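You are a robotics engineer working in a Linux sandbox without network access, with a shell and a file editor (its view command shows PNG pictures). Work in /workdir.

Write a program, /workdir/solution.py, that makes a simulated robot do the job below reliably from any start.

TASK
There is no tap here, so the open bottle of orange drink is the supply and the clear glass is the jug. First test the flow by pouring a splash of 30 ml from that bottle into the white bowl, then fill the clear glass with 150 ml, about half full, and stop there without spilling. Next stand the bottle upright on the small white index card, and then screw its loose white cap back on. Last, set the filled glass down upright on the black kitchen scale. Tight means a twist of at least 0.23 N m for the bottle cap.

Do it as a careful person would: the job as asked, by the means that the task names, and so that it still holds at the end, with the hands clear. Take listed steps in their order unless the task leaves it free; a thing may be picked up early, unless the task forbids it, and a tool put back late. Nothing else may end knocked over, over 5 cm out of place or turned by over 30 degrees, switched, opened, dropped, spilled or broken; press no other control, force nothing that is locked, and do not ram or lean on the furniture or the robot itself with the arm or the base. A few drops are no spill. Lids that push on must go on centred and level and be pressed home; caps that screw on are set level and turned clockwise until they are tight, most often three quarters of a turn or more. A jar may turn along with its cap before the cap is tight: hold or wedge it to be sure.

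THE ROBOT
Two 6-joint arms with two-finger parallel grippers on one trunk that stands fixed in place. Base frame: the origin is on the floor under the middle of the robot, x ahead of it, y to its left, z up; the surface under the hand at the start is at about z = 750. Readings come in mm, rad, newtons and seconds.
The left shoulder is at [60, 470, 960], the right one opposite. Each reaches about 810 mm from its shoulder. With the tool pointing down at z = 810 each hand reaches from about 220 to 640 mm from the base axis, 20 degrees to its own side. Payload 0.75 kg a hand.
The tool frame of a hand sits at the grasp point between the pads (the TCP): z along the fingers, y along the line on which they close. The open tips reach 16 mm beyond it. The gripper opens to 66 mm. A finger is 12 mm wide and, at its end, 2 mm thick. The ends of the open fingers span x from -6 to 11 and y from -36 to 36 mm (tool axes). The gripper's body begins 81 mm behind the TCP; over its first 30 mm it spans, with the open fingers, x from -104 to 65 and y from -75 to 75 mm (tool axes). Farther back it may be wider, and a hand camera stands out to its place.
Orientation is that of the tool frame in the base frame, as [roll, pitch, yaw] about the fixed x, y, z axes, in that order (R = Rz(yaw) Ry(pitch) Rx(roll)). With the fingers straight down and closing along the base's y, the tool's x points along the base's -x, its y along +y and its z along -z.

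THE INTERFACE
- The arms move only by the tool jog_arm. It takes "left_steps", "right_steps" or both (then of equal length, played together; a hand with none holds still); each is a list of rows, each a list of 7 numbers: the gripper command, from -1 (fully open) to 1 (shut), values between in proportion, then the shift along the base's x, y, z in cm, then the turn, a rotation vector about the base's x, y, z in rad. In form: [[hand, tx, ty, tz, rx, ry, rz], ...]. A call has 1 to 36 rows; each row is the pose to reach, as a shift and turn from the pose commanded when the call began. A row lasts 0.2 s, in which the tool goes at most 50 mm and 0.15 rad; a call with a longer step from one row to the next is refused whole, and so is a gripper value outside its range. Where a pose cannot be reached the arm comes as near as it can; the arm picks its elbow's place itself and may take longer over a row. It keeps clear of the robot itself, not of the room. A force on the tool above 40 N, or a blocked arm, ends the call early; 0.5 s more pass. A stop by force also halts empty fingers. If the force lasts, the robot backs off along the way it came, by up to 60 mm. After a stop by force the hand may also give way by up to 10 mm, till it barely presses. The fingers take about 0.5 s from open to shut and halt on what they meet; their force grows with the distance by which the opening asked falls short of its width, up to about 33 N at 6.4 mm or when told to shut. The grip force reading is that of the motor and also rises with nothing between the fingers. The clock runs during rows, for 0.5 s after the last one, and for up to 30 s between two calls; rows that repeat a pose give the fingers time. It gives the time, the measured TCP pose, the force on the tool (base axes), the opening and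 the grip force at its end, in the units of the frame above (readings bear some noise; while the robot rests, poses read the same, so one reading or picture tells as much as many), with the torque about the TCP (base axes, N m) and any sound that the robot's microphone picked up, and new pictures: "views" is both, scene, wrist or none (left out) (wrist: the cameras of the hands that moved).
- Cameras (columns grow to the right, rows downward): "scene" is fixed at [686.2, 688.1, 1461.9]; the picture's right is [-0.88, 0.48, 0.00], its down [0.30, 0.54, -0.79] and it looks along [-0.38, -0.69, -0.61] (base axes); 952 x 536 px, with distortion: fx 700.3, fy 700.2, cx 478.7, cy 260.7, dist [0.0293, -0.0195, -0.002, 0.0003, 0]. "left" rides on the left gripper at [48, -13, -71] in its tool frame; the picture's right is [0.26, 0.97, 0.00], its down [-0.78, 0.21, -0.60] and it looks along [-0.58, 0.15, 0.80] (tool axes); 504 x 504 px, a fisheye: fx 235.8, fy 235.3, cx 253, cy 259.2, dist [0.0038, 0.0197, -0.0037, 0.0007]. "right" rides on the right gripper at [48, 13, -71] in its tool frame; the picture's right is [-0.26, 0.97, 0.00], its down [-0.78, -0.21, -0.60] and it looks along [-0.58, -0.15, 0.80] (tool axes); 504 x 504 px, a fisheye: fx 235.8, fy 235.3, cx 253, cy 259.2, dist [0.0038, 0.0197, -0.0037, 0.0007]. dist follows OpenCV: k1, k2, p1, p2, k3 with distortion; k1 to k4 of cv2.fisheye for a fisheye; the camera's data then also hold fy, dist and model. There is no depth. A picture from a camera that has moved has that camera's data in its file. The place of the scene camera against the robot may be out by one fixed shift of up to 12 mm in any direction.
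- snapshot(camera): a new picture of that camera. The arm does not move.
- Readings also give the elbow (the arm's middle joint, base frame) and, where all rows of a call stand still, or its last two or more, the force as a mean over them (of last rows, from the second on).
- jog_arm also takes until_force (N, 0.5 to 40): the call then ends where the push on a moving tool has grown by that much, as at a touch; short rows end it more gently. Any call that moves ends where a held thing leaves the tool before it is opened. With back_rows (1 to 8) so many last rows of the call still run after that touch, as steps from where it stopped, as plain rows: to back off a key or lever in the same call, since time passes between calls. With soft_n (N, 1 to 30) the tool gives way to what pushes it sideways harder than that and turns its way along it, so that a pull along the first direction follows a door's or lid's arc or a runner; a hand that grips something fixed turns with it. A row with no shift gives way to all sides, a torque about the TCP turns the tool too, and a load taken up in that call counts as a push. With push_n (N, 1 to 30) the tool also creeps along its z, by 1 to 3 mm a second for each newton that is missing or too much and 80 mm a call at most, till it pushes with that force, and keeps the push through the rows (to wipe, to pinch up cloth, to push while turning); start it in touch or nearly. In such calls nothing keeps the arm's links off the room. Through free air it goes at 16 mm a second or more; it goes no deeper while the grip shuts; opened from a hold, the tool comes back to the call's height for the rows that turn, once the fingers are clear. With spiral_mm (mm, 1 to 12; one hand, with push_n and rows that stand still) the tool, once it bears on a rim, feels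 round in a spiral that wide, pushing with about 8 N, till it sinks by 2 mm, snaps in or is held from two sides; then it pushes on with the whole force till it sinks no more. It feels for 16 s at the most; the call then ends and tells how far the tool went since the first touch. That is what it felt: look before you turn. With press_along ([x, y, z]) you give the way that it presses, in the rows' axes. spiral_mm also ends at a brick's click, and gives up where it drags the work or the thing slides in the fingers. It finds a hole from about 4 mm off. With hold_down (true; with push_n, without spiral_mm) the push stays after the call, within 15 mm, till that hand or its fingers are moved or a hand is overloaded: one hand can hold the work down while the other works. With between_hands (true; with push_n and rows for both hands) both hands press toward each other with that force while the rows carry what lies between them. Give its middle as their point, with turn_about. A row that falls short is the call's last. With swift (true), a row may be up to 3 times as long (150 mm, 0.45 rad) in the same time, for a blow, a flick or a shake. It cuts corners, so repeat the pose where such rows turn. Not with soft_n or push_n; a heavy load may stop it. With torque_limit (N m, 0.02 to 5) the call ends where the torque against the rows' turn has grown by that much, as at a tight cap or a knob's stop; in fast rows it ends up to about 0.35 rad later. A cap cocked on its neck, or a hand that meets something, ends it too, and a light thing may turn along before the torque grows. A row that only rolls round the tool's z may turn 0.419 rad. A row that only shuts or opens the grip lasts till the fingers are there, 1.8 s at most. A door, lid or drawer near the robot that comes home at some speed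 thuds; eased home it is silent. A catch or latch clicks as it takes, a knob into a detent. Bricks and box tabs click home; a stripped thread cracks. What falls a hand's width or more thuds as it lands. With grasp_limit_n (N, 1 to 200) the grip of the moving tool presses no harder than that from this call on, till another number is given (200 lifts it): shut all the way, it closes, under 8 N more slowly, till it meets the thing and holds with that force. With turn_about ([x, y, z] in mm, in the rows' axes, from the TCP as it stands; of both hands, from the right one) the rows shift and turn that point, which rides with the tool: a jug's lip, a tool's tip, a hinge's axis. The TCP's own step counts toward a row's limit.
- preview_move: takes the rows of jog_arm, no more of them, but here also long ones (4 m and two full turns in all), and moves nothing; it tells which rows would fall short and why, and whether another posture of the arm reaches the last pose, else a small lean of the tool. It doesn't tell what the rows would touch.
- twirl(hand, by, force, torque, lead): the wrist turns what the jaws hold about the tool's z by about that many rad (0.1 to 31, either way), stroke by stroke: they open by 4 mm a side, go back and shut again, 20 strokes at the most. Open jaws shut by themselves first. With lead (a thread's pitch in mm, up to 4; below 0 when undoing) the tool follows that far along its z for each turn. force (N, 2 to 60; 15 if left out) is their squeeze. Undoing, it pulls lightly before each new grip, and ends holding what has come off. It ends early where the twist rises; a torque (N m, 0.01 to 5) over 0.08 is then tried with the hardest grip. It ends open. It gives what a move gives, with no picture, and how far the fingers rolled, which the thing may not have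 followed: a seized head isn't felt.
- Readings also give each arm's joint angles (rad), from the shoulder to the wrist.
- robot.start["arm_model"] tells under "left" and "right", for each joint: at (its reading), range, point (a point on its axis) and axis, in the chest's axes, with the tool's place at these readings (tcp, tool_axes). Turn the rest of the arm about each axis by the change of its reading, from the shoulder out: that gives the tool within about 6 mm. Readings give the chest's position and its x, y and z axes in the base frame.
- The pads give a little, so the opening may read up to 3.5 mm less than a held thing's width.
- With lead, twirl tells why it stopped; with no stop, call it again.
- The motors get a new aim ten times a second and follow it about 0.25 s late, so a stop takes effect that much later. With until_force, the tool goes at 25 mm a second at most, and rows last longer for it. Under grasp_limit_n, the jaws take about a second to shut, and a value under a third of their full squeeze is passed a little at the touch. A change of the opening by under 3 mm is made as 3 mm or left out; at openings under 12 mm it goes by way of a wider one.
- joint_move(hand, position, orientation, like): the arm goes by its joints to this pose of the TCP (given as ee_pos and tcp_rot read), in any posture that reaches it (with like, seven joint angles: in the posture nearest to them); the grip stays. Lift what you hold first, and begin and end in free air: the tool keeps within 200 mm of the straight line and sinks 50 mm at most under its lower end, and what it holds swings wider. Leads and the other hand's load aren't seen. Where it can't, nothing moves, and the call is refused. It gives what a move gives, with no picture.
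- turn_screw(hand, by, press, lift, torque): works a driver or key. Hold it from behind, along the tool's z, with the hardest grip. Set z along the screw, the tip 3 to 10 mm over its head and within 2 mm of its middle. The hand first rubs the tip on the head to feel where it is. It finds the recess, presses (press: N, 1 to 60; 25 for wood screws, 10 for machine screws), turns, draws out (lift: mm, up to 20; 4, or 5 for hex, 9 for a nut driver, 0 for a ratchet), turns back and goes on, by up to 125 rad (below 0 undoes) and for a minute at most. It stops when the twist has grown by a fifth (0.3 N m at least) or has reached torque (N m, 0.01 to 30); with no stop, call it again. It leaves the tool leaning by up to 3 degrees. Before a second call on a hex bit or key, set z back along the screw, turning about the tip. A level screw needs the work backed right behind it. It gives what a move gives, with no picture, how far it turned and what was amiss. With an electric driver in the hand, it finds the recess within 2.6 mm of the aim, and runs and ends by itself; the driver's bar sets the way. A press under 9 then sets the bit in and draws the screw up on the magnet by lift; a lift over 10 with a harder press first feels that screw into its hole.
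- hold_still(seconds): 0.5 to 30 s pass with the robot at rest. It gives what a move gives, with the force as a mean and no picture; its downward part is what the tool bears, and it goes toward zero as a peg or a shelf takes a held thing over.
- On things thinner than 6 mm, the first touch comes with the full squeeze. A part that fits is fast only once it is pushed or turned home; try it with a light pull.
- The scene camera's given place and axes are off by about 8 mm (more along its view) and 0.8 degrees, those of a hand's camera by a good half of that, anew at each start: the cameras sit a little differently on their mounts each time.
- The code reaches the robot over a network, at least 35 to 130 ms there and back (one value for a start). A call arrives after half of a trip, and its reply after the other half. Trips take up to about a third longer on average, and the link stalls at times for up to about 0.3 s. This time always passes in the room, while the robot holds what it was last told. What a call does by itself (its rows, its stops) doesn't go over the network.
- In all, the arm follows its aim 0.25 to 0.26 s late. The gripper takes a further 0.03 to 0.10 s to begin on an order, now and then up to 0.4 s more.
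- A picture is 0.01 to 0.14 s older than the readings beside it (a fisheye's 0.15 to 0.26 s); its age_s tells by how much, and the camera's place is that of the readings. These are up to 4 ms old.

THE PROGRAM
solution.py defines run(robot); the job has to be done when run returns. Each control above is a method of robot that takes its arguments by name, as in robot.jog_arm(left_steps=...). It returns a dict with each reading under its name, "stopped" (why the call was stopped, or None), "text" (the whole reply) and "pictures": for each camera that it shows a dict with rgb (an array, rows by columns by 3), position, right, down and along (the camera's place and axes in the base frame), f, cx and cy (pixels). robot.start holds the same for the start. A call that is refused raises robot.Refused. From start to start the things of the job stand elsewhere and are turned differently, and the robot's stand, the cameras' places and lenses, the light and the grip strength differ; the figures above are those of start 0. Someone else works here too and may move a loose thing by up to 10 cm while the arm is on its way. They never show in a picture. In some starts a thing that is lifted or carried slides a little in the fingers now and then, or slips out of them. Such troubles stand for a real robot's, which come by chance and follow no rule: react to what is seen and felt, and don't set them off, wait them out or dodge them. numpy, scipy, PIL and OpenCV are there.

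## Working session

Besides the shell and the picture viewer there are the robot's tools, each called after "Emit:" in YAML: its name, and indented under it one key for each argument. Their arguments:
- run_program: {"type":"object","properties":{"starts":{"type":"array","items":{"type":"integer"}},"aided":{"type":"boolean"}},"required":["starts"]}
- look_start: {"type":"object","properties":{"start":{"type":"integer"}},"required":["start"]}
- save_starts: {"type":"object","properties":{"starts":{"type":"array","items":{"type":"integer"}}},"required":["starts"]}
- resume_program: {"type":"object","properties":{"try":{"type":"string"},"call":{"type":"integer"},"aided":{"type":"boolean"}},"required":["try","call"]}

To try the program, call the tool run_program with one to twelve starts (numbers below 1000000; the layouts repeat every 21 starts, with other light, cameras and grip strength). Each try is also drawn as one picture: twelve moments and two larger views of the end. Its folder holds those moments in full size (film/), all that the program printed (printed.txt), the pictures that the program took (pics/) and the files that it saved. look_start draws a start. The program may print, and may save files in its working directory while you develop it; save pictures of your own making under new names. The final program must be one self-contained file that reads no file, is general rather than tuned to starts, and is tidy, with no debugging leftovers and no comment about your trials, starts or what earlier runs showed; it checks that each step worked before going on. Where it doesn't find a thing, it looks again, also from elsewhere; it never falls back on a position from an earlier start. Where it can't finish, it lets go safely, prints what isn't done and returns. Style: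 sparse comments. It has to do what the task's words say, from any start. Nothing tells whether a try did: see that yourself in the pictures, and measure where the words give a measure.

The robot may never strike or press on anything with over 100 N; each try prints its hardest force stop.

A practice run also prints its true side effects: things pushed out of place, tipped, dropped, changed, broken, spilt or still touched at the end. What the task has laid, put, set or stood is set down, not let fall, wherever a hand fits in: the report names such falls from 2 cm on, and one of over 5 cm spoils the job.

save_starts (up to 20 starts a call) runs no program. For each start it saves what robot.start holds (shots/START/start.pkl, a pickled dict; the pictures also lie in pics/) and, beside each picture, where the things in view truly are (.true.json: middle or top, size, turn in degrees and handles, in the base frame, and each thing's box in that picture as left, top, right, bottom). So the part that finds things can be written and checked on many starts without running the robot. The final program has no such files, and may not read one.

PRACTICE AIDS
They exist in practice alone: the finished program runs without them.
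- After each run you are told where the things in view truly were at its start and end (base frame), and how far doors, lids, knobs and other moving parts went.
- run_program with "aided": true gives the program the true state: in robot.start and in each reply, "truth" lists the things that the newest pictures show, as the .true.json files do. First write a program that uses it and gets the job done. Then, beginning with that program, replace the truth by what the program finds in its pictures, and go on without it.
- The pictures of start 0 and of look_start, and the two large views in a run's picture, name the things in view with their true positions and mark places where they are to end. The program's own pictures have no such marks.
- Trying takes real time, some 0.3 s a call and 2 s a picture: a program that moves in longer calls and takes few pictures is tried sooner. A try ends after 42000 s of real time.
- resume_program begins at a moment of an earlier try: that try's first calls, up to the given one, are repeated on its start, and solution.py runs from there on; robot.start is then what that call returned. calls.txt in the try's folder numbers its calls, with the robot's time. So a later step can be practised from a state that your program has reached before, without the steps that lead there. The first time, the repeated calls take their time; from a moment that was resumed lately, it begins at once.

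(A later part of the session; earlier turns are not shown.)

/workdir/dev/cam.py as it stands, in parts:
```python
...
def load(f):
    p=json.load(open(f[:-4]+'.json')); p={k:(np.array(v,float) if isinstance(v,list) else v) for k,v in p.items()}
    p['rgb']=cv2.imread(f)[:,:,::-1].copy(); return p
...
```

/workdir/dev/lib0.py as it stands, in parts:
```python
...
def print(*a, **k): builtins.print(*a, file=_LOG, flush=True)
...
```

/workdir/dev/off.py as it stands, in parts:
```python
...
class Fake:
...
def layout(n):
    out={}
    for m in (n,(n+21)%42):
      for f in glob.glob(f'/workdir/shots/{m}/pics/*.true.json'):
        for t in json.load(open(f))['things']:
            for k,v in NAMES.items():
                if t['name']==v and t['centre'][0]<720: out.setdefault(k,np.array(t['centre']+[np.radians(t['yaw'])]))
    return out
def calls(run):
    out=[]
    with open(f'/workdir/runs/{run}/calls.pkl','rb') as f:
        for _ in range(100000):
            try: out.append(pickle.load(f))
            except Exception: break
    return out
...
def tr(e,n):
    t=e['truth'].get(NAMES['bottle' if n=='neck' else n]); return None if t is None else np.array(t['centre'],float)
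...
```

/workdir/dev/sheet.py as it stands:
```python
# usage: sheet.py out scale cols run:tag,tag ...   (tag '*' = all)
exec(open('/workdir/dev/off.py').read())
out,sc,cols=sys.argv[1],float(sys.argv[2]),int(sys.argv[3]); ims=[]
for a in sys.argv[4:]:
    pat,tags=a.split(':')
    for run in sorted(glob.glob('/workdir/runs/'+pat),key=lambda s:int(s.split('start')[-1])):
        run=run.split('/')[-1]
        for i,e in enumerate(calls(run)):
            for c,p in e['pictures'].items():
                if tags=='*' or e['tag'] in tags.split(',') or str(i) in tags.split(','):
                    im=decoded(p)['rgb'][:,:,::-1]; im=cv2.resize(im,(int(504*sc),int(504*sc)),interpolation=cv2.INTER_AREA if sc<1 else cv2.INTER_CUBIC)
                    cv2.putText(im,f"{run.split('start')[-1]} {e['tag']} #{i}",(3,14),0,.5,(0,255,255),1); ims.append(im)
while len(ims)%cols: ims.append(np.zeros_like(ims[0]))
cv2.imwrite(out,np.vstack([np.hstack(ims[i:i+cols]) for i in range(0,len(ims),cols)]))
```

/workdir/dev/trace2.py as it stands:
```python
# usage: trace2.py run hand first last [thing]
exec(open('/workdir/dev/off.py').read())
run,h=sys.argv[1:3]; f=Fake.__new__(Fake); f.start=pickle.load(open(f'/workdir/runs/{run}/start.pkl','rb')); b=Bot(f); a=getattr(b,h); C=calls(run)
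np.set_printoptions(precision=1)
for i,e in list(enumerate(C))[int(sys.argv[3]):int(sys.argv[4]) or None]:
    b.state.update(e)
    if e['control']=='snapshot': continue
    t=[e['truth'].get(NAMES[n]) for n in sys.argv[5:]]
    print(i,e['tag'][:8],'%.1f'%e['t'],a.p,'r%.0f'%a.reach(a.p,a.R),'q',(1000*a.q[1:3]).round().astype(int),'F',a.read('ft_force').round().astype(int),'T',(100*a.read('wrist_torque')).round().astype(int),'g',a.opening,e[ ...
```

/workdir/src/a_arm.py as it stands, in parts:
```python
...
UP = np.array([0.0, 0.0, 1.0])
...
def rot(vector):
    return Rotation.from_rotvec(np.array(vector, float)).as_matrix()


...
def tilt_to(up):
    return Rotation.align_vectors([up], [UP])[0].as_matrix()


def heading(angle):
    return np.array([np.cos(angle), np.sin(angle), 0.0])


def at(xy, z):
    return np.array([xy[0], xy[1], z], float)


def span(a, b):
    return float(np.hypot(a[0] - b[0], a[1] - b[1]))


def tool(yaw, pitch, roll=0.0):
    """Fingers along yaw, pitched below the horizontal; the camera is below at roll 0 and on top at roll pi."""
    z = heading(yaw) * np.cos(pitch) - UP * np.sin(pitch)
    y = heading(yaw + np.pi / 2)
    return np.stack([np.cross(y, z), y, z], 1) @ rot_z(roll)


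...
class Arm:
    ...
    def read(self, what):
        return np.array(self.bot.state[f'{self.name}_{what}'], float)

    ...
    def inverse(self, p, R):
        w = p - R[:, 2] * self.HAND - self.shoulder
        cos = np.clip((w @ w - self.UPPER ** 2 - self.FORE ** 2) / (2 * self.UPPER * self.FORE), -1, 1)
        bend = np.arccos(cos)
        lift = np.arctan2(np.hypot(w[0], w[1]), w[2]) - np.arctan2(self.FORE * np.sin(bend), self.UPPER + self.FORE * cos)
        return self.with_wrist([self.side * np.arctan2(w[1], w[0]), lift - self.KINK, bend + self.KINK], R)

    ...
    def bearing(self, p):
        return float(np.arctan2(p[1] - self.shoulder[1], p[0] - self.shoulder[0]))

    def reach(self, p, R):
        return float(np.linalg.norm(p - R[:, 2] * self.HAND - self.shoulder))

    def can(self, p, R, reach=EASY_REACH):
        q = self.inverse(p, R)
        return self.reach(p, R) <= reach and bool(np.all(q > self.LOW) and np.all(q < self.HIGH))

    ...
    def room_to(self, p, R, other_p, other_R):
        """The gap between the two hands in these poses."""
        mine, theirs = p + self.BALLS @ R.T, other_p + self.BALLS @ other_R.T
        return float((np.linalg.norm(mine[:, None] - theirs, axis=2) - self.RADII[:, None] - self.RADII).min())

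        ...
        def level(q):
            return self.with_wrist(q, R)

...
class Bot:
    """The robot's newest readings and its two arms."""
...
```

View /workdir/view/a.png

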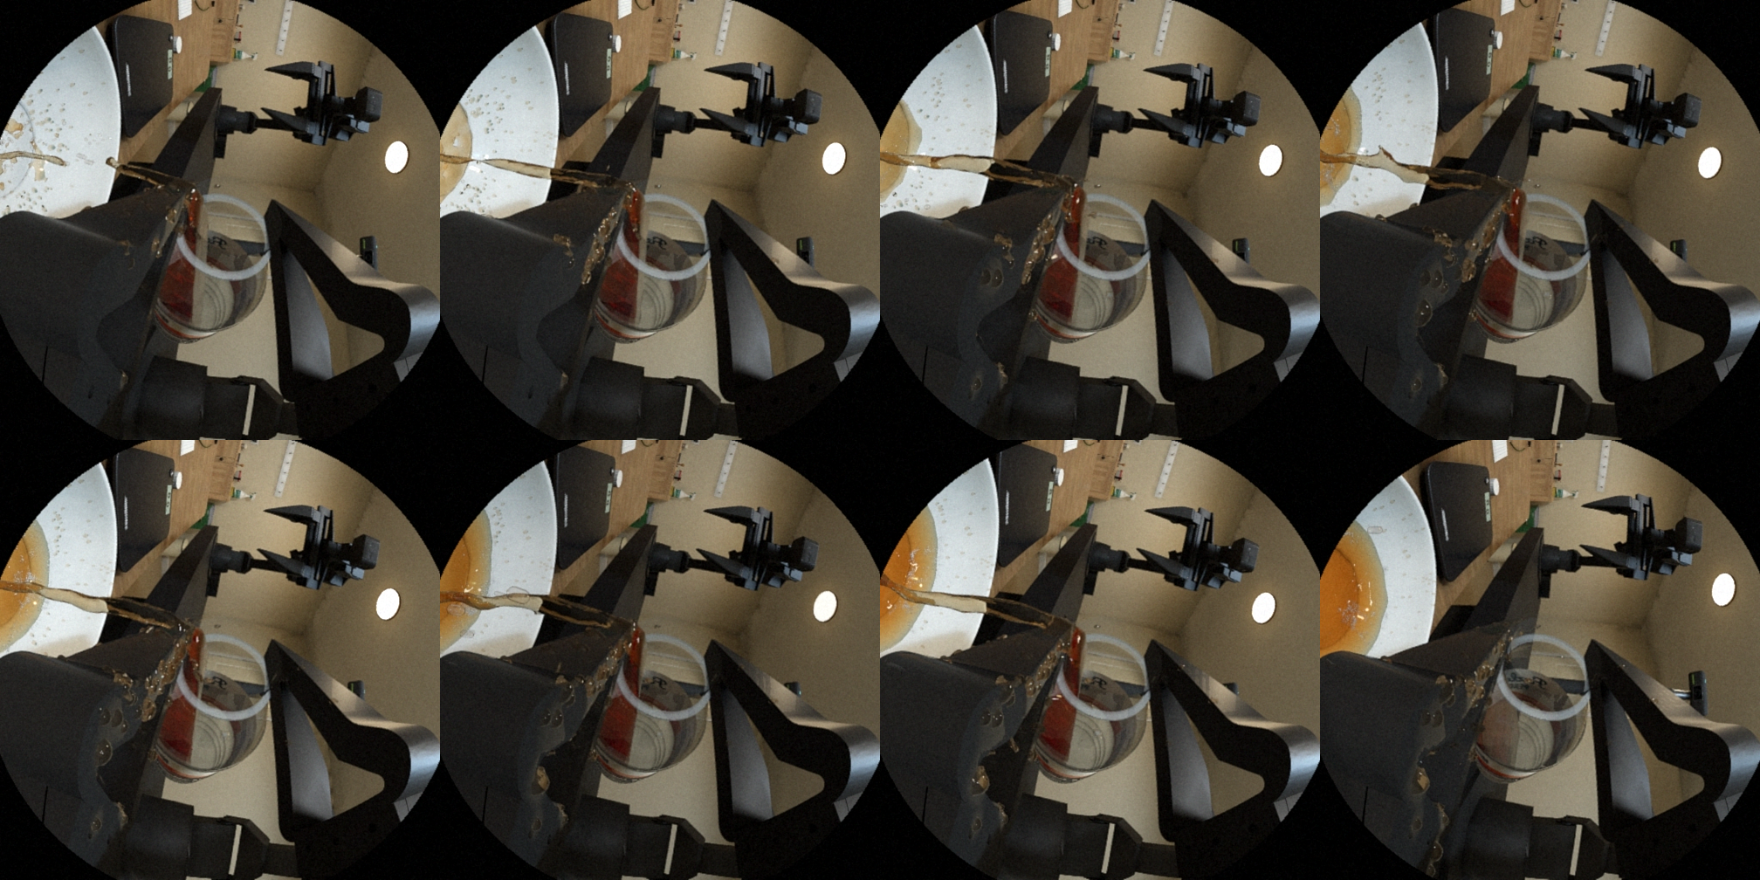

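```bash
cd /workdir; cat > dev/t25.py <<'E'
exec(open('/workdir/dev/off.py').read())
class H: pass
def segd(P,a,b):
    u=np.clip((P-a)@(b-a)/((b-a)@(b-a)),0,1); return np.linalg.norm(P-a-u[:,None]*(b-a),axis=1).min()
def pose(place,h,yaw,tilt,short,top):
    axis=heading(yaw); level=tool(yaw,.06,np.pi); R=rot(axis*tilt)@tilt_to(level@h.axis).T@level
    rise=max(95+204*np.cos(tilt)+35.5*np.sin(tilt),156); mouth=at(place,750+rise)+short*np.cross(UP,axis)
    return mouth-R@(h.point+17*h.axis),R,mouth
h=H(); h.point=np.array([-3.,0,9]); h.axis=np.array([np.cos(.06),0,-np.sin(.06)])
for n in range(21):
    L=layout(n); a=Bot(Fake(n)).left; b=L['bowl'][:3]; out=[]
    for turn in (.4,.6,.8,1.0,1.2):
        yaw=a.bearing(b)+turn; row=[]
        for tilt,short in ((.95,90),(.95,8),(1.5,8)):
            p,R,m=pose(b,h,yaw,tilt,short,68); q=a.inverse(p,R); body=m-np.outer(np.linspace(60,204,8),R@h.axis)
            row.append(f"{a.reach(p,R):.0f}/{min(span(x,a.shoulder) for x in body):.0f}{'' if a.can(p,R) else '!'}")
        out.append(' '.join(row))
    print(n,b[:2].astype(int),round(span(b,a.shoulder)),' | '.join(out))
E
python3 dev/t25.py; python3 dev/trace2.py 020_start45 left 42 52 bottle | cut -c1-200
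```

```text
0 [384 306] 363 140/335 186/335 191/335 | 150/300 219/301 223/300 | 178/253 257/268 261/258 | 217/202 298/236 301/218 | 261/155 340/211 342/183
1 [391 302] 371 147/342 193/342 198/342 | 157/306 225/308 229/306 | 185/259 264/275 267/264 | 224/208 305/244 308/224 | 267/162 346/218 349/190
2 [347 347] 312 91/288 141/288 148/288 | 104/258 177/258 182/258 | 137/218 217/223 222/218 | 179/169 259/191 262/176 | 224/119 299/163 302/138
3 [369 358] 329 106/303 155/303 161/303 | 118/271 190/271 195/271 | 149/229 230/237 234/230 | 190/179 271/205 274/189 | 235/129 312/178 315/152
4 [474 212] 488 263/449 303/450 306/449 | 270/403 331/415 334/408 | 292/353 367/383 369/367 | 326/306 406/354 408/330 | 366/266 448/332 450/301
5 [436 287] 418 194/385 237/385 240/385 | 202/345 267/351 270/346 | 227/295 304/317 307/304 | 263/245 345/288 347/266 | 306/202 386/264 388/234
6 [385 287] 373 149/344 194/344 199/344 | 159/308 227/310 231/308 | 186/260 265/276 269/266 | 225/210 306/245 309/226 | 268/163 348/220 350/192
7 [447 344] 407 183/375 226/375 230/375 | 191/336 257/341 260/337 | 217/286 294/307 297/295 | 254/236 335/277 338/256 | 296/192 377/253 379/224
8 [391 320] 363 140/335 186/335 191/335 | 150/300 219/302 223/300 | 178/253 257/268 261/258 | 217/203 299/237 301/218 | 261/156 340/211 342/183
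9 [528 340] 486 260/447 301/448 304/447 | 268/401 329/413 332/406 | 290/351 365/381 367/365 | 324/304 404/352 407/328 | 364/264 446/330 448/299
10 [463 281] 445 220/410 262/410 265/410 | 228/367 291/375 294/369 | 252/316 328/342 331/328 | 287/268 368/313 370/290 | 328/226 409/290 412/259
11 [488 333] 450 225/414 266/414 270/414 | 232/371 296/380 299/373 | 256/320 332/347 335/332 | 291/272 372/317 374/295 | 332/231 414/294 416/264
12 [338 252] 353 130/325 177/325 182/326 | 140/292 210/293 214/292 | 170/246 249/259 253/250 | 209/195 290/227 293/209 | 253/148 332/201 334/174
13 [412 361] 369 145/340 191/340 195/340 | 155/304 223/306 227/304 | 183/257 262/272 265/262 | 221/206 303/241 306/222 | 265/160 344/216 347/188
14 [347 278] 345 122/318 170/318 175/318 | 133/285 203/286 208/285 | 163/241 243/252 246/243 | 203/190 284/220 287/203 | 247/141 325/194 328/167
15 [416 350] 376 152/346 197/346 202/346 | 161/310 229/312 233/310 | 189/262 268/279 271/268 | 227/212 309/248 311/228 | 271/166 350/223 352/194
16 [343 316] 322 100/297 149/297 156/297 | 112/266 185/266 190/266 | 144/225 225/232 229/225 | 186/175 266/199 269/184 | 230/125 307/172 310/147
17 [410 394] 358 135/330 181/330 186/330 | 145/296 214/297 218/296 | 174/250 253/263 257/254 | 213/199 294/232 297/213 | 257/151 335/206 338/178
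18 [388 385] 339 116/312 164/312 170/312 | 127/280 198/280 203/280 | 158/236 238/246 241/238 | 198/185 279/214 282/197 | 242/137 320/188 323/161
19 [420 397] 367 144/338 189/338 194/338 | 153/303 222/305 226/303 | 182/256 261/271 264/261 | 220/205 302/240 305/221 | 264/159 343/215 346/187
20 [384 258] 387 163/357 208/357 212/357 | 172/320 239/323 243/320 | 199/271 277/289 280/278 | 237/221 318/258 321/238 | 280/175 360/234 362/205
42 weigh 64.2 [355.2 122.1 998.6] r299 q [ 188 2307] F [  0   2 -17] T [-11 -36   7] g 35.0 22.7  [356, 108, 911] y-13 t0
43 weigh 66.1 [ 355.   122.7 1058.9] r313 q [  21 2253] F [  1  -2 -17] T [-10 -32  19] g 35.0 22.8  [357, 111, 972] y-12 t1
45 weigh 68.1 [ 355.   122.3 1060.2] r314 q [  19 2251] F [  0  -2 -16] T [ -7 -32  17] g 35.0 23.2  [357, 110, 973] y-12 t1
46 weigh 72.3 [ 355.1  121.9 1062.2] r314 q [  17 2248] F [  2  -4 -14] T [ -7 -26  11] g 35.0 22.7  [358, 109, 975] y-12 t1
47 pour 76.0 [ 305.8  420.7 1059.3] r182 q [-518 2728] F [  6 -12  -7] T [ -7  11 -47] g 34.6 22.2  [315, 414, 972] y37 t0
48 pour 80.3 [ 301.9  426.9 1008.5] r178 q [-342 2744] F [-1  4  2] T [-10  15 -15] g 0.0 17.8 stopped in row 17 (left hand): the held thing left the tool; [283, 481, 852] y37 t0
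49 pour 82.1 [ 302.   426.8 1008.2] r178 q [-340 2744] F [-2  4  3] T [-10  19 -15] g 66.1 0.1  [283, 481, 852] y37 t0
50 pour 83.5 [ 302.   426.9 1061.1] r205 q [-513 2648] F [  3  -1 -10] T [-13   5 -40] g 66.1 0.1  [283, 481, 852] y37 t0
51 take_bot 84.3 [ 301.7  427.4 1061.6] r205 q [-515 2648] F [-3  3  0] T [ 0  4 -4] g 66.1 0.1  [283, 481, 852] y37 t0
```

```bash
cd /workdir; ls runs/020_start45/film; python3 - <<'E'
import cv2,glob,numpy as np
fs=sorted(glob.glob('/workdir/runs/020_start41/film/*.png'))
im=cv2.imread(fs[2]); print(im.shape, fs)
im2=cv2.imread(fs[3])
cv2.imwrite('/workdir/view/a.png',np.hstack([im,im2]))
E
```

```text
00_0s.png
01_16s.png
02_29s.png
03_40s.png
04_51s.png
05_59s.png
06_80s.png
07_95s.png
08_113s.png
09_132s.png
10_151s.png
11_160s.png
(400, 640, 3) ['/workdir/runs/020_start41/film/00_0s.png', '/workdir/runs/020_start41/film/01_30s.png', '/workdir/runs/020_start41/film/02_54s.png', '/workdir/runs/020_start41/film/03_78s.png', '/workdir/runs/020_start41/film/04_98s.png', '/workdir/runs/020_start41/film/05_123s.png', '/workdir/runs/020_start41/film/06_171s.png', '/workdir/runs/020_start41/film/07_214s.png', '/workdir/runs/020_start41/film/08_266s.png', '/workdir/runs/020_start41/film/09_334s.png', '/workdir/runs/020_start41/film/10_415s.png', '/workdir/runs/020_start41/film/11_486s.png']
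```

View /workdir/view/a.png

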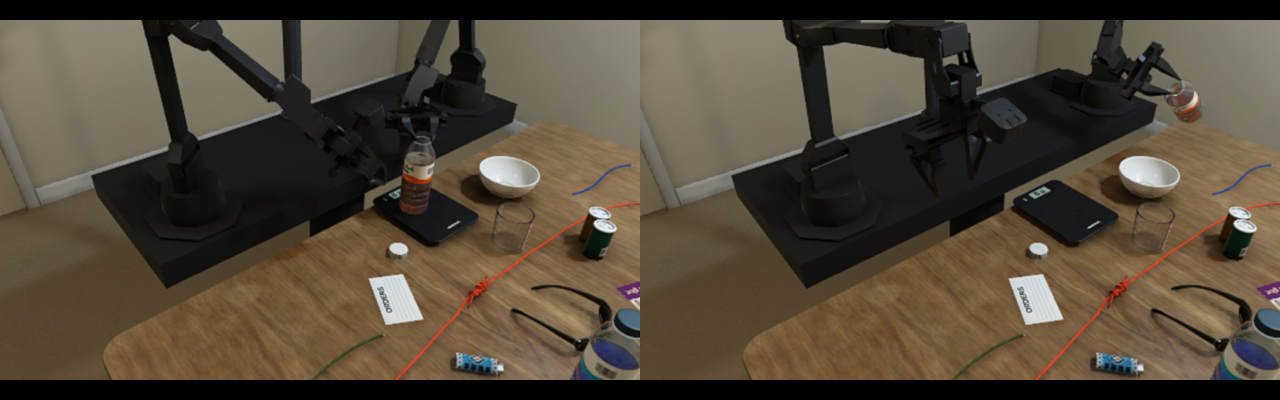

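```bash
cd /workdir; python3 - <<'E'
exec(open('/workdir/dev/off.py').read())
for s in (32,36,41,43,45,46,49,54):
    C=calls(f'020_start{s}'); print(s, [ (e['left_grip_width'],round(e['left_grip_force'])) for e in C if e['control']=='jog_arm' and 30<e['left_grip_width']<40][:40:3])
E
for s in 45 41 54 43; do echo == $s; grep -E "held (take_b|hoist|weigh|pour|put)" runs/020_start$s/log.txt | head -14 | cut -c1-100; done; python3 dev/sheet.py view/a.png 0.8 4 '020_start45:*'
```

```text
32 [(36.1, 33), (35.7, 31), (35.7, 31), (33.8, 33), (33.8, 33), (33.6, 32), (33.6, 33), (35.7, 32), (35.7, 33), (35.3, 31), (35.3, 31), (35.3, 32), (35.3, 32)]
36 [(36.0, 30), (34.6, 31), (34.6, 31), (34.6, 31), (34.6, 31), (34.6, 30), (34.6, 31), (34.6, 32), (34.6, 30), (34.6, 31), (34.6, 31)]
41 [(35.2, 32), (34.8, 32), (34.8, 31), (34.8, 31), (34.8, 32), (34.8, 31), (35.2, 33), (34.4, 33), (34.4, 33), (34.4, 33), (34.4, 33), (34.4, 33), (34.4, 33), (34.4, 34)]
43 [(36.2, 32), (34.6, 33), (34.6, 33), (34.6, 32), (34.6, 33), (34.6, 33), (34.6, 32), (34.7, 31), (34.7, 31), (34.7, 31), (34.7, 31), (34.7, 32), (34.7, 31), (34.7, 32)]
45 [(35.7, 22), (35.0, 20), (35.0, 20), (35.0, 20), (35.0, 20), (35.0, 20), (35.0, 20), (35.0, 23), (34.6, 22)]
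46 [(36.0, 27), (35.8, 28), (35.8, 27), (35.8, 28), (35.8, 26), (35.8, 27), (35.8, 27)]
49 [(36.3, 32), (34.9, 28), (34.9, 27), (34.9, 28), (34.9, 27), (34.9, 27), (34.9, 33), (34.6, 33), (34.6, 33), (34.6, 32), (34.6, 33), (34.6, 34), (34.6, 33), (34.6, 33)]
54 [(36.3, 33), (34.8, 33), (34.8, 33), (34.8, 33), (34.8, 32), (34.8, 33), (35.9, 33), (34.8, 33), (34.8, 33), (34.8, 33), (34.8, 33), (34.8, 33), (34.8, 33), (34.8, 33)]
== 45
  held take_bottle bottle 0.78 at [-3.3 -0.1  9.1] axis [57.1  1.8 -3.7]
  held take_bottle bottle 0.74 at [-4.3  0.2  9.1] axis [57.1  3.4 -4. ]
  held hoist_bottle bottle 0.73 at [-3.7  0.4  8.3] axis [57.1  2.3 -3.6]
  held weigh bottle 0.68 at [-4.1  0.1  7.9] axis [57.3  0.2 -1.7]
  held weigh bottle 0.76 at [-3.3 -0.3  7.8] axis [57.2  0.9 -2.8]
== 41
  held take_bottle bottle 0.76 at [-2.7  0.3  7.3] axis [57.1  0.2 -4.4]
  held take_bottle bottle 0.73 at [-3.4  0.4  7.7] axis [57.1  0.7 -4.9]
  held hoist_bottle bottle 0.71 at [-3.3  0.2  7.4] axis [57.1  1.2 -5.1]
  held weigh bottle 0.73 at [-2.9  2.   6.6] axis [57.2  0.5 -3.9]
  held weigh bottle 0.7 at [-3.3 -0.1 12. ] axis [57.2  0.6 -3.5]
  held pour bottle 0.75 at [-7.8  0.4 13.3] axis [57.2  2.8 -2.9]
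  held pour bottle 0.58 at [-7.5 -0.2 12.5] axis [57.2  1.5 -3.5]
  held pour bottle 0.58 at [-7.2  0.2 12.8] axis [57.2  1.8 -3.2]
  held pour bottle 0.59 at [-7.5  0.2 12.8] axis [57.2  1.8 -3.4]
  held pour bottle 0.52 at [ 0.3 -1.   5.5] axis [56.8 -0.7 -7.3]
  held pour bottle 0.4 at [-0.7 -1.1  5.7] axis [56.8 -0.6 -7.5]
  held put_back bottle 0.72 at [-6.9  0.1 11.2] axis [57.2  0.2 -3.6]
  held take_bottle bottle 0.72 at [-2.1 -0.2 11.1] axis [57.2  0.1 -3.1]
  held take_bottle bottle 0.73 at [-3.  -0.5  8.8] axis [57.1 -0.2 -4.5]
== 54
  held take_bottle bottle 0.77 at [-2.   0.3  8.1] axis [57.2 -0.8 -3.6]
  held take_bottle bottle 0.73 at [-3.8  0.3  8.6] axis [57.2 -0.3 -3.6]
  held hoist_bottle bottle 0.76 at [-3.6  0.4  8.3] axis [57.2  2.3 -2.9]
  held weigh bottle 0.77 at [-5.   5.3 13.4] axis [57.1  4.3 -1.3]
  held weigh bottle 0.73 at [-3.8 -0.1  9.3] axis [57.3  1.5 -1.1]
  held pour bottle 0.73 at [-3.6  0.2  9.3] axis [57.3  1.7 -0.6]
  held pour bottle 0.61 at [-3.2 -0.   8.9] axis [57.3  1.3 -1. ]
  held pour bottle 0.54 at [-2.8  0.1  8.5] axis [57.3  1.2 -1.3]
  held pour bottle 0.62 at [ 5.9 -1.2  1.1] axis [57.  -1.2 -5.9]
  held pour bottle 0.6 at [ 4.9 -1.3  1.6] axis [56.9 -1.4 -6.3]
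  held pour bottle 0.55 at [ 5.7 -1.1  0.8] axis [56.9 -1.5 -6.7]
  held put_back bottle 0.69 at [-3.5  0.2  8.8] axis [57.3  0.6 -1.4]
  held take_bottle bottle 0.79 at [-3.2 -0.6  7.3] axis [57.2 -0.1 -3.4]
  held take_bottle bottle 0.73 at [-1.6 -0.2  5.8] axis [57.1  0.4 -4.5]
== 43
  held take_bottle bottle 0.78 at [-2.2  0.1  7.1] axis [57.2 -0.7 -3.9]
  held take_bottle bottle 0.71 at [-3.2 -0.1  4.6] axis [57.2 -1.4 -2.4]
  held hoist_bottle bottle 0.79 at [-4.5  0.8  6.9] axis [57.2 -0.  -3.9]
  held weigh bottle 0.74 at [-4.2  0.   4.2] axis [57.2 -0.3 -3.5]
  held weigh bottle 0.71 at [-3.  -0.3  9.4] axis [57.2 -0.1 -3.4]
  held pour bottle 0.7 at [-2.9 -0.   9.5] axis [57.2  1.6 -3.6]
  held pour bottle 0.72 at [-3.2  0.5  9.2] axis [57.   2.2 -5. ]
  held pour bottle 0.57 at [ 3.  -0.8  3.3] axis [56.6 -0.8 -8.9]
  held pour bottle 0.52 at [ 2.7 -0.9  3.3] axis [56.6 -1.9 -8.9]
  held put_back bottle 0.78 at [-3.  -0.1  9.2] axis [57.   0.6 -6.2]
  held take_bottle bottle 0.66 at [-1.4  0.1  7.7] axis [57.2 -1.6 -3.5]
  held take_bottle bottle 0.68 at [-4.  -0.5  9. ] axis [57.   0.3 -6. ]
```

View /workdir/view/a.png

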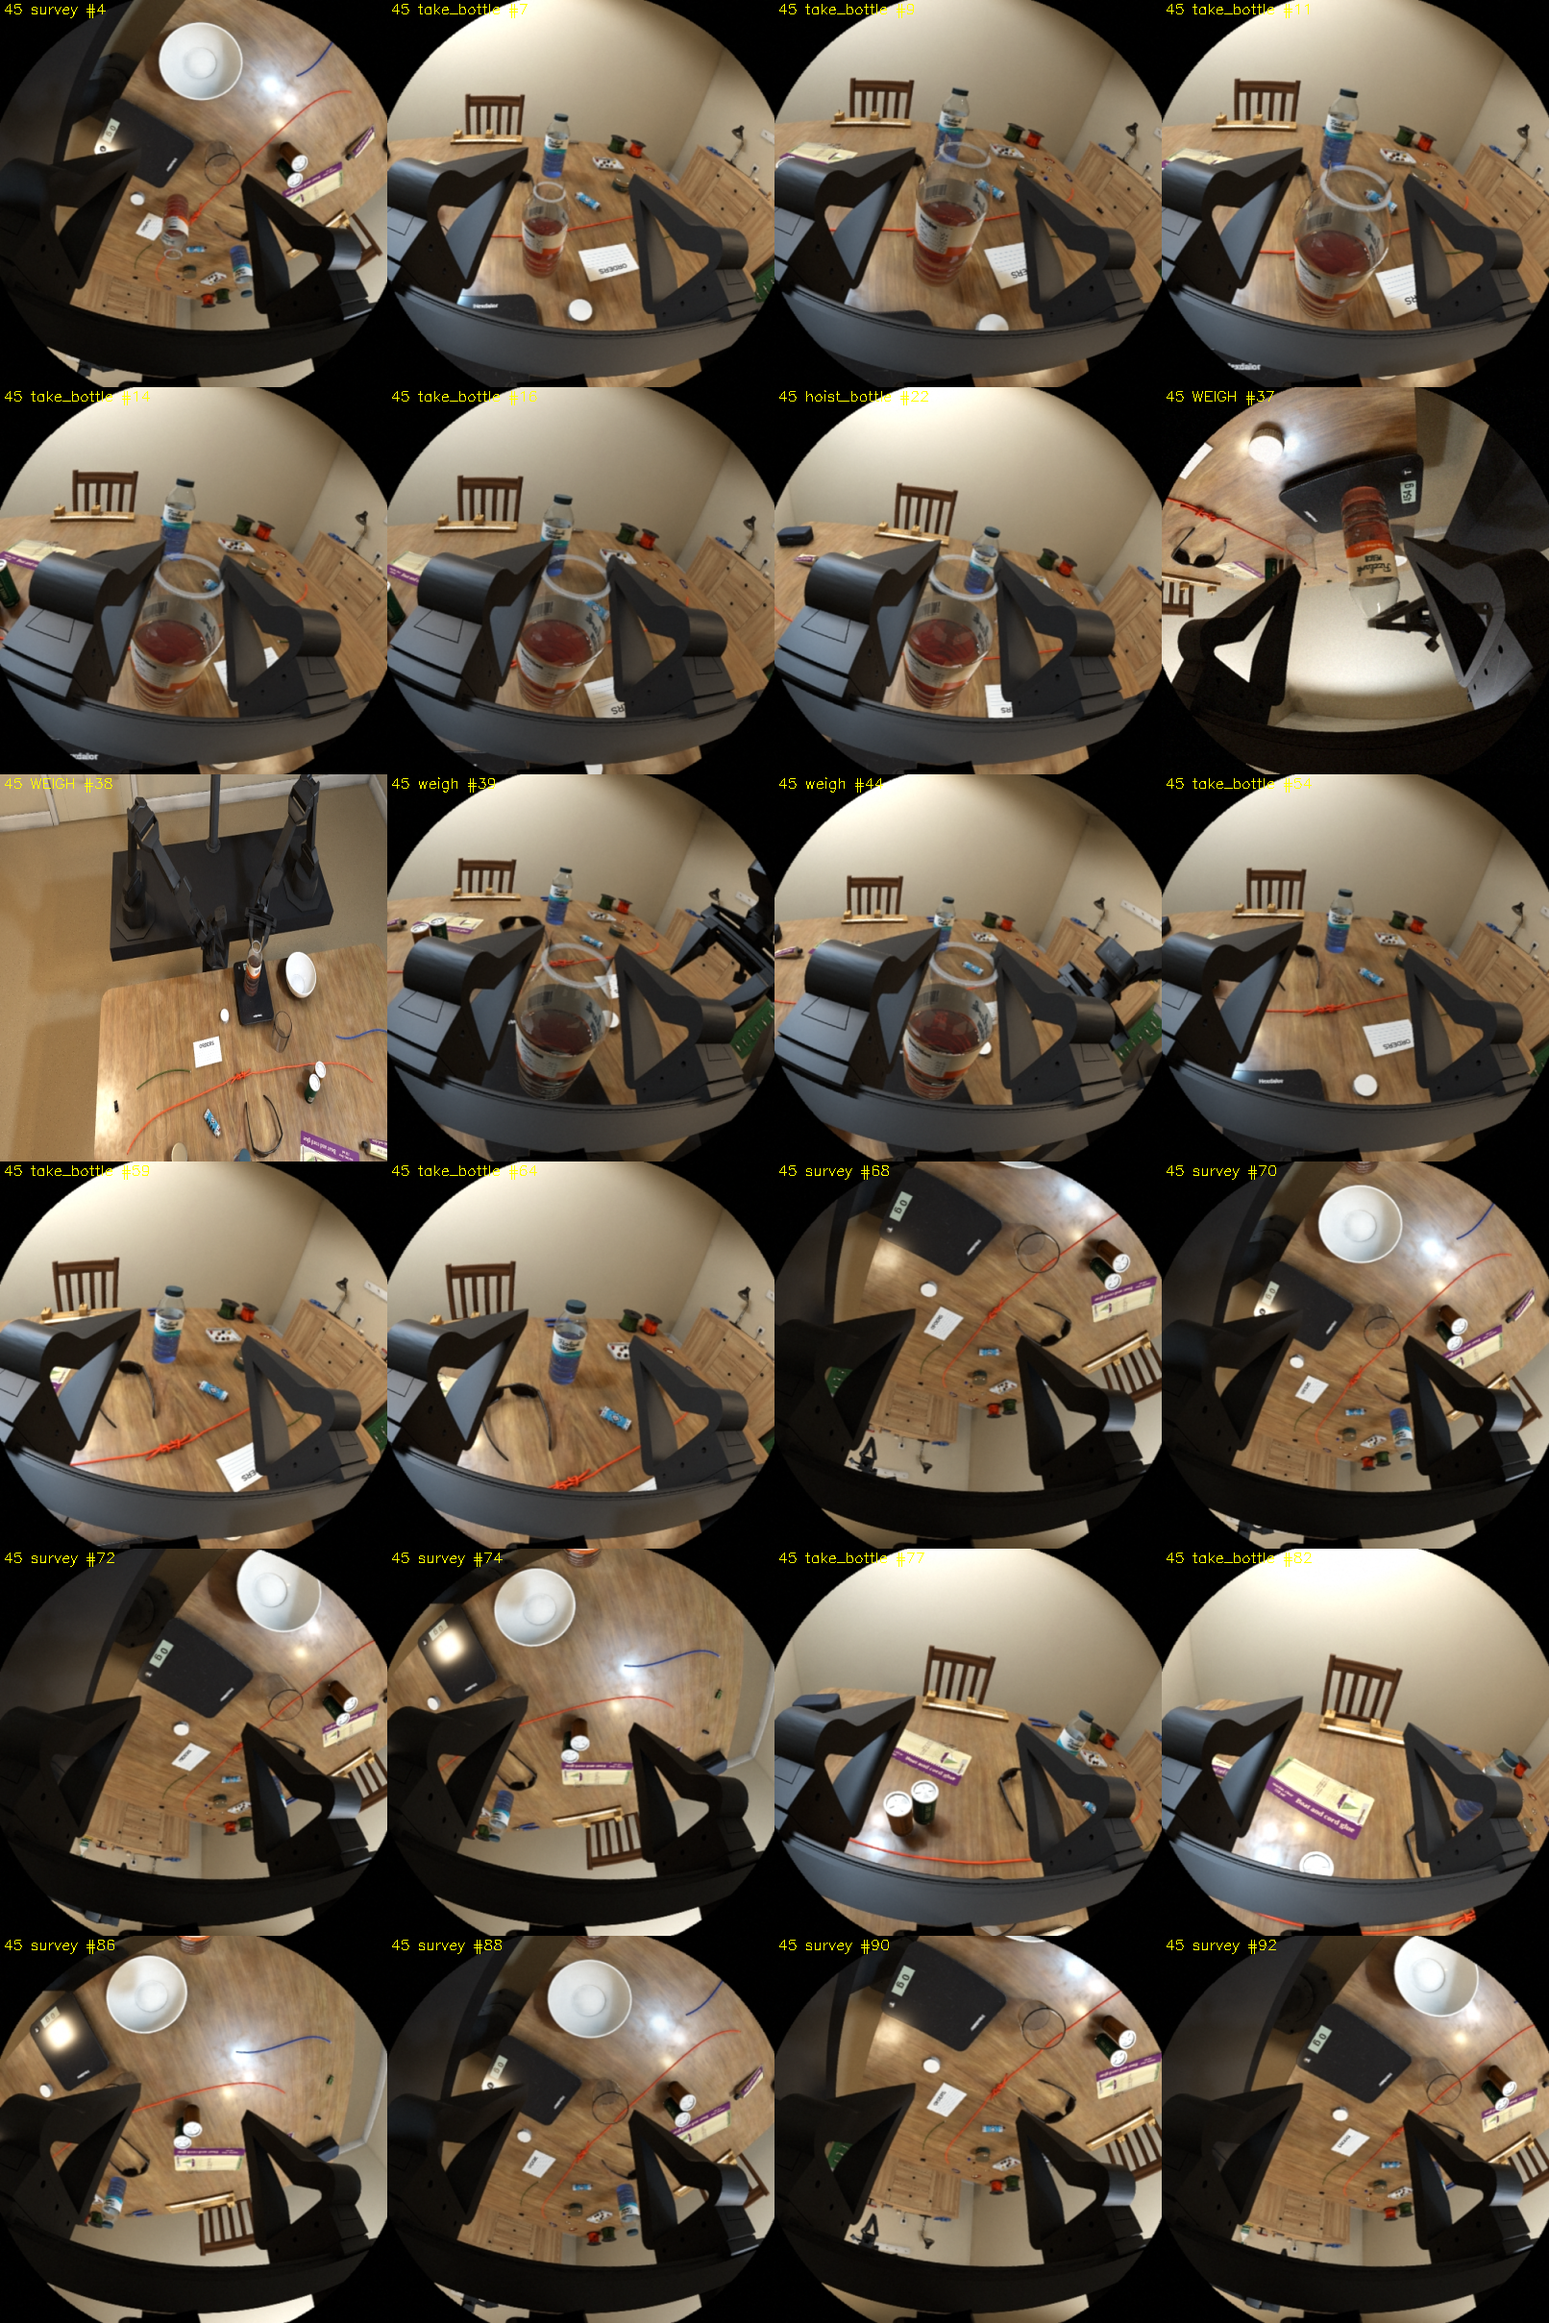

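```bash
cd /workdir; python3 - <<'E'
exec(open('/workdir/dev/off.py').read())
for run in ('020_start43','020_start54'):
    f=Fake.__new__(Fake); f.start=pickle.load(open(f'/workdir/runs/{run}/start.pkl','rb')); b=Bot(f); C=calls(run); print(run)
    for i,e in enumerate(C):
        b.state.update(e)
        if e['stopped'] and e['tag'] in('tighten_cap','seat_cap') or (i and C[i-1]['tag']=='hold_bottle' and e['tag']!='hold_bottle'):
            print(i,e['t'],'L',b.left.p.round(0),b.left.opening,'R',b.right.p.round(0),'gap %.0f'%b.right.room_to(b.right.p,b.right.R,b.left.p,b.left.R),'yaw %.2f'%np.arctan2(*(-b.right.R[:,0]+b.right.R[:,2])[1::-1]),'pitch %.2f'%np.arcsin(-b.right.R[2,2]),tr(e,'bottle'),(e['stopped'] or '')[30:70])
E
grep -h -A2 "ring z" runs/01[5-9]_*/log.txt runs/020*/log.txt | grep -v "^--" | cut -c1-170 | grep -v "held\|spiral " | head -70
```

```text
020_start43
159 273.1 L [ 467. -193.  928.] 50.4 R [ 483. -210. 1014.] gap 54 yaw 0.18 pitch 1.48 [ 467. -204.  854.] 
181 306.4 L [ 470. -192.  938.] 41.8 R [ 474. -199.  971.] gap 12 yaw 0.17 pitch 1.42 [ 469. -204.  855.]  it sank and bears again, or is held fro
199 342.1 L [ 474. -189.  940.] 39.0 R [ 473. -198.  971.] gap 1 yaw 1.50 pitch 1.42 [ 473. -198.  854.]  the torque grew by the amount asked; th
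209 355.4 L [ 474. -189.  939.] 39.0 R [ 474. -196.  971.] gap 2 yaw 1.48 pitch 1.43 [ 473. -198.  854.]  the torque grew by the amount asked; th
216 364.8 L [ 474. -189.  940.] 39.0 R [ 473. -197.  970.] gap 1 yaw 1.55 pitch 1.43 [ 473. -198.  854.]  the torque grew by the amount asked; th
223 373.6 L [ 475. -189.  940.] 39.0 R [ 473. -196.  971.] gap 1 yaw 1.55 pitch 1.42 [ 473. -198.  854.]  the torque grew by the amount asked; th
230 382.6 L [ 475. -189.  940.] 39.0 R [ 473. -197.  971.] gap 1 yaw 1.55 pitch 1.42 [ 473. -198.  854.]  the torque grew by the amount asked; th
240 401.5 L [ 480. -186.  941.] 39.0 R [ 476. -190.  970.] gap 6 yaw 0.30 pitch 1.42 [ 476. -194.  855.] : the torque grew by the amount asked; t
251 417.9 L [ 480. -186.  939.] 38.6 R [ 477. -191.  971.] gap 2 yaw 1.54 pitch 1.42 [ 476. -192.  854.]  the torque grew by the amount asked; th
265 441.6 L [ 482. -185.  941.] 37.9 R [ 478. -186.  971.] gap 4 yaw 0.46 pitch 1.42 [ 476. -191.  855.] : the torque grew by the amount asked; t
274 453.9 L [ 475. -189.  941.] 37.9 R [ 472. -190.  976.] gap 4 yaw 1.56 pitch 1.41 [ 470. -195.  855.]  the force on the tool passed its limit 
275 455.2 L [ 473. -191.  942.] 37.9 R [ 469. -191.  975.] gap 3 yaw 1.56 pitch 1.42 [ 469. -196.  854.]  the force on the tool passed its limit 
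020_start54
170 285.5 L [ 423. -231.  917.] 56.6 R [ 471. -274. 1011.] gap 77 yaw 0.10 pitch 1.54 [ 441. -243.  854.] 
230 403.1 L [ 423. -233.  940.] 37.0 R [ 442. -248.  966.] gap 16 yaw 0.57 pitch 1.55 [ 444. -249.  854.] : the torque grew by the amount asked; t
242 420.1 L [ 423. -233.  940.] 0.0 R [ 451. -256.  967.] gap 10 yaw 1.17 pitch 1.52 [ 452. -254.  855.] the held thing left the tool; the comman
252 431.6 L [ 420. -234.  942.] 0.0 R [ 442. -246.  973.] gap 9 yaw 1.45 pitch 1.52 [ 452. -254.  855.]  the force on the tool passed its limit 
  ring z 940.5 cap z 979.3 true [ 3.  -1.  38.5]
lower[952, 3] True 320.6 r [ 467.  -227.2  977.5] F [7, 2, 3] Tz -0.0 g 39.6 bottle[458,-225,855]y-12t1 cap[463,-225,964]y-96t2
  ring z 942.15 cap z 981.82 true [ 0.   0.  43.5]
lower[955, 3] True 291.8 r [ 471.  -200.8  976.1] F [3, 2, 0] Tz -0.02 g 40.0 bottle[467,-204,854]y80t0 cap[470,-203,964]y-102t0
  ring z 936.11 cap z 974.48 true [ 3.   0.  34.5]
lower[946, 3] True 293.6 r [ 445.  -242.6  975.9] F [0, 1, 0] Tz 0.01 g 40.0 bottle[441,-243,854]y-106t0 cap[445,-243,964]y-136t1
  ring z 942.38 cap z 961.95 true [-1.   0.  25.5]
lower[936, 3] True 321.5 r [ 441.4 -242.4  964.6] F [-6, -6, -1] Tz -0.03 g 40.3 bottle[442,-244,854]y-102t0 cap[442,-243,955]y-135t1
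set_opening[58]  323.0 r [ 440.  -240.8  964.5] F [-4, -3, -1] Tz -0.06 g 58.1 bottle[442,-244,854]y-102t0 cap[441,-243,955]y-135t0
```

```bash
cd /workdir; python3 - <<'E'
exec(open('/workdir/dev/off.py').read())
import os
seen={}
for d in sorted(glob.glob('runs/01[4-9]_*')+glob.glob('runs/020_*')):
    if not os.path.exists(d+'/calls.pkl'): continue
    C=calls(d[5:]); s=int(d.split('start')[-1])
    for h in ('left','right'):
        v=[e[h+'_grip_force'] for e in C if 30<e[h+'_grip_width']<42 and e[h+'_grip_force']>10]
        if v: seen.setdefault(s,[]).append(f"{d[5:8]}{h[0]}:{np.percentile(v,10):.0f}-{np.percentile(v,90):.0f}")
for s in sorted(seen): print(s,*seen[s])
E
grep -h "on_card\|STOOD" runs/019*/log.txt runs/020*/log.txt | cut -c1-150; python3 dev/trace2.py 020_start54 left 165 232 | awk 'NR%3==1' | cut -c1-110
```

```text
0 018l:28-33
1 015l:24-24 017l:20-21 017r:24-24
3 015l:27-28 015r:32-32 017l:31-32 017r:29-33
4 015l:27-28 016l:28-28 017l:27-28
7 015l:33-33 015r:33-33 017l:33-33 018l:32-33 019l:32-33 019r:32-33
9 015l:33-33 016l:33-33 017l:33-33 017r:33-33
12 015l:33-33 015r:33-33 017l:32-33 017r:32-33
22 018l:27-30 019l:29-30 019r:28-30
24 018l:33-34 019l:32-33 019r:32-33
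25 018l:31-33 019l:28-30 019r:31-33
32 020l:31-33
33 018l:32-32 019l:32-33 019r:29-33
36 020l:30-31
41 020l:31-33 020r:32-33
43 020l:28-33 020r:28-33
45 020l:20-23
46 020l:27-27
49 020l:27-33 020r:32-33
54 020l:32-33 020r:32-33
STOOD bottle[468,-193,854]y75t0 card[480,-200,751]y-90t0 spot [0. 0. 0.] miss [-12.   7. 103.] L 778.65 to_left [4.6 9.7 0. ]
STOOD bottle[519,-141,854]y-18t0 card[527,-141,751]y92t0 spot [0. 0. 0.] miss [ -8.   0. 103.] L 764.12 to_left [ 2.  13.6  0. ]
STOOD bottle[534,-194,854]y-5t0 card[545,-216,751]y93t0 spot [-1.7 26.9  0. ] miss [ -9.3  -4.9 103. ] L 815.97 to_left [ -9.7 -14.5   0. ]
    j.stand_bottle(); log('STOOD', told('bottle', 'card'), 'spot', j.spot_on_card() - j.place['card'], 'miss', true('bottle') - true('card') - j.spot_
  on_card True [-11.1  19.6 184.5] true [-18.  19. 103.]
STOOD bottle[455,-227,854]y-15t0 card[473,-246,751]y152t0 spot [-7.6  8.9  0. ] miss [-10.4  10.1 103. ] L 801.1 to_left [ 2.5 32.   0. ]
  on_card True [ -6.8  -8.1 183.2] true [-15.  -4. 103.]
STOOD bottle[465,-204,854]y77t0 card[480,-200,751]y-90t0 spot [0. 0. 0.] miss [-15.  -4. 103.] L 786.41 to_left [2.4 9.4 0. ]
  on_card True [ -6.7   3.1 184. ] true [ -3.  -6. 103.]
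STOOD bottle[529,-141,854]y19t0 card[532,-135,751]y3t0 spot [0. 0. 0.] miss [ -3.  -6. 103.] L 770.11 to_left [  4.5 -37.7   0. ]
  on_card True [-21.1  24.6 181. ] true [-34.  13. 103.]
STOOD bottle[442,-242,854]y-107t0 card[476,-255,751]y-44t0 spot [-15.3  23.8   0. ] miss [-18.7 -10.8 103. ] L 808.05 to_left [-23.4  12.    0. ]
165 hold_bot 269.7 [ 409.8 -197.3 1146.5] r592 q [810 623] F [-1  6 -6] T [-28 -22 -15] g 65.5 0.1 
169 hold_bot 283.4 [ 423.  -230.4  916.3] r592 q [1201  630] F [-10  11  10] T [-19 -22  14] g 56.6 30.6 
174 seat_cap 289.8 [ 422.9 -230.7  915.8] r592 q [1203  627] F [-6  7  7] T [-12 -11  12] g 56.2 29.6 
177 seat_cap 292.7 [ 424.3 -230.2  916.8] r592 q [1203  625] F [-5  6  7] T [ 0 -8 -5] g 56.2 29.7 
180 seat_cap 312.0 [ 421.5 -232.3  929.4] r592 q [1190  625] F [ 4 -5  5] T [ 1  1 -8] g 50.0 30.4 
183 seat_cap 314.9 [ 422.3 -231.9  929.4] r592 q [1190  625] F [ 2 -2  6] T [-7 -6 -6] g 49.2 27.8 
187 seat_cap 318.1 [ 422.2 -231.8  929.2] r592 q [1189  627] F [ 2 -1  8] T [ -6  -4 -15] g 48.8 27.2 
190 seat_cap 321.5 [ 422.9 -231.5  930. ] r592 q [1189  623] F [-6  6 10] T [-24 -25  12] g 48.5 32.0 
193 tighten_ 325.2 [ 423.  -231.7  931. ] r592 q [1189  621] F [-4  3  9] T [-26 -25  16] g 48.5 32.8 
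196 tighten_ 331.5 [ 422.8 -231.8  929.9] r592 q [1190  621] F [-2  2  9] T [-22 -22   6] g 48.5 32.0 
200 tighten_ 334.8 [ 422.8 -231.8  929.9] r592 q [1190  621] F [-2  1  9] T [-19 -19   7] g 48.5 33.0 
203 tighten_ 344.9 [ 423.5 -231.5  931.2] r592 q [1189  620] F [-1  3  9] T [-10  -6  -2] g 47.4 28.5 
206 tighten_ 352.0 [ 422.8 -231.9  931.2] r592 q [1189  620] F [0 0 9] T [-13  -6   4] g 47.4 27.9 
210 tighten_ 355.7 [ 422.8 -231.9  931.2] r592 q [1189  620] F [0 0 9] T [-10  -6   1] g 47.4 28.0 
213 tighten_ 365.0 [ 423.5 -231.5  931.2] r592 q [1189  620] F [0 0 9] T [-15 -11  -7] g 47.4 27.3 
216 tighten_ 372.1 [ 422.6 -232.   930.8] r592 q [1189  620] F [1 1 8] T [-10  -8   0] g 47.4 27.6 
220 tighten_ 375.8 [ 422.6 -232.   930.8] r592 q [1189  620] F [0 0 8] T [-10  -1  -3] g 47.4 28.3 
223 tighten_ 386.9 [ 423.5 -231.6  932.4] r592 q [1189  621] F [ 2 -1  8] T [-5  2 -7] g 45.9 30.3 
227 tighten_ 394.2 [ 422.8 -231.9  932.4] r592 q [1189  621] F [ 0  0 10] T [-7 -4 -5] g 45.9 30.1 
230 tighten_ 403.1 [ 422.7 -232.5  939.7] r593 q [1182  618] F [-3  1  2] T [ 16  17 -16] g 37.0 21.4 stopped 
```

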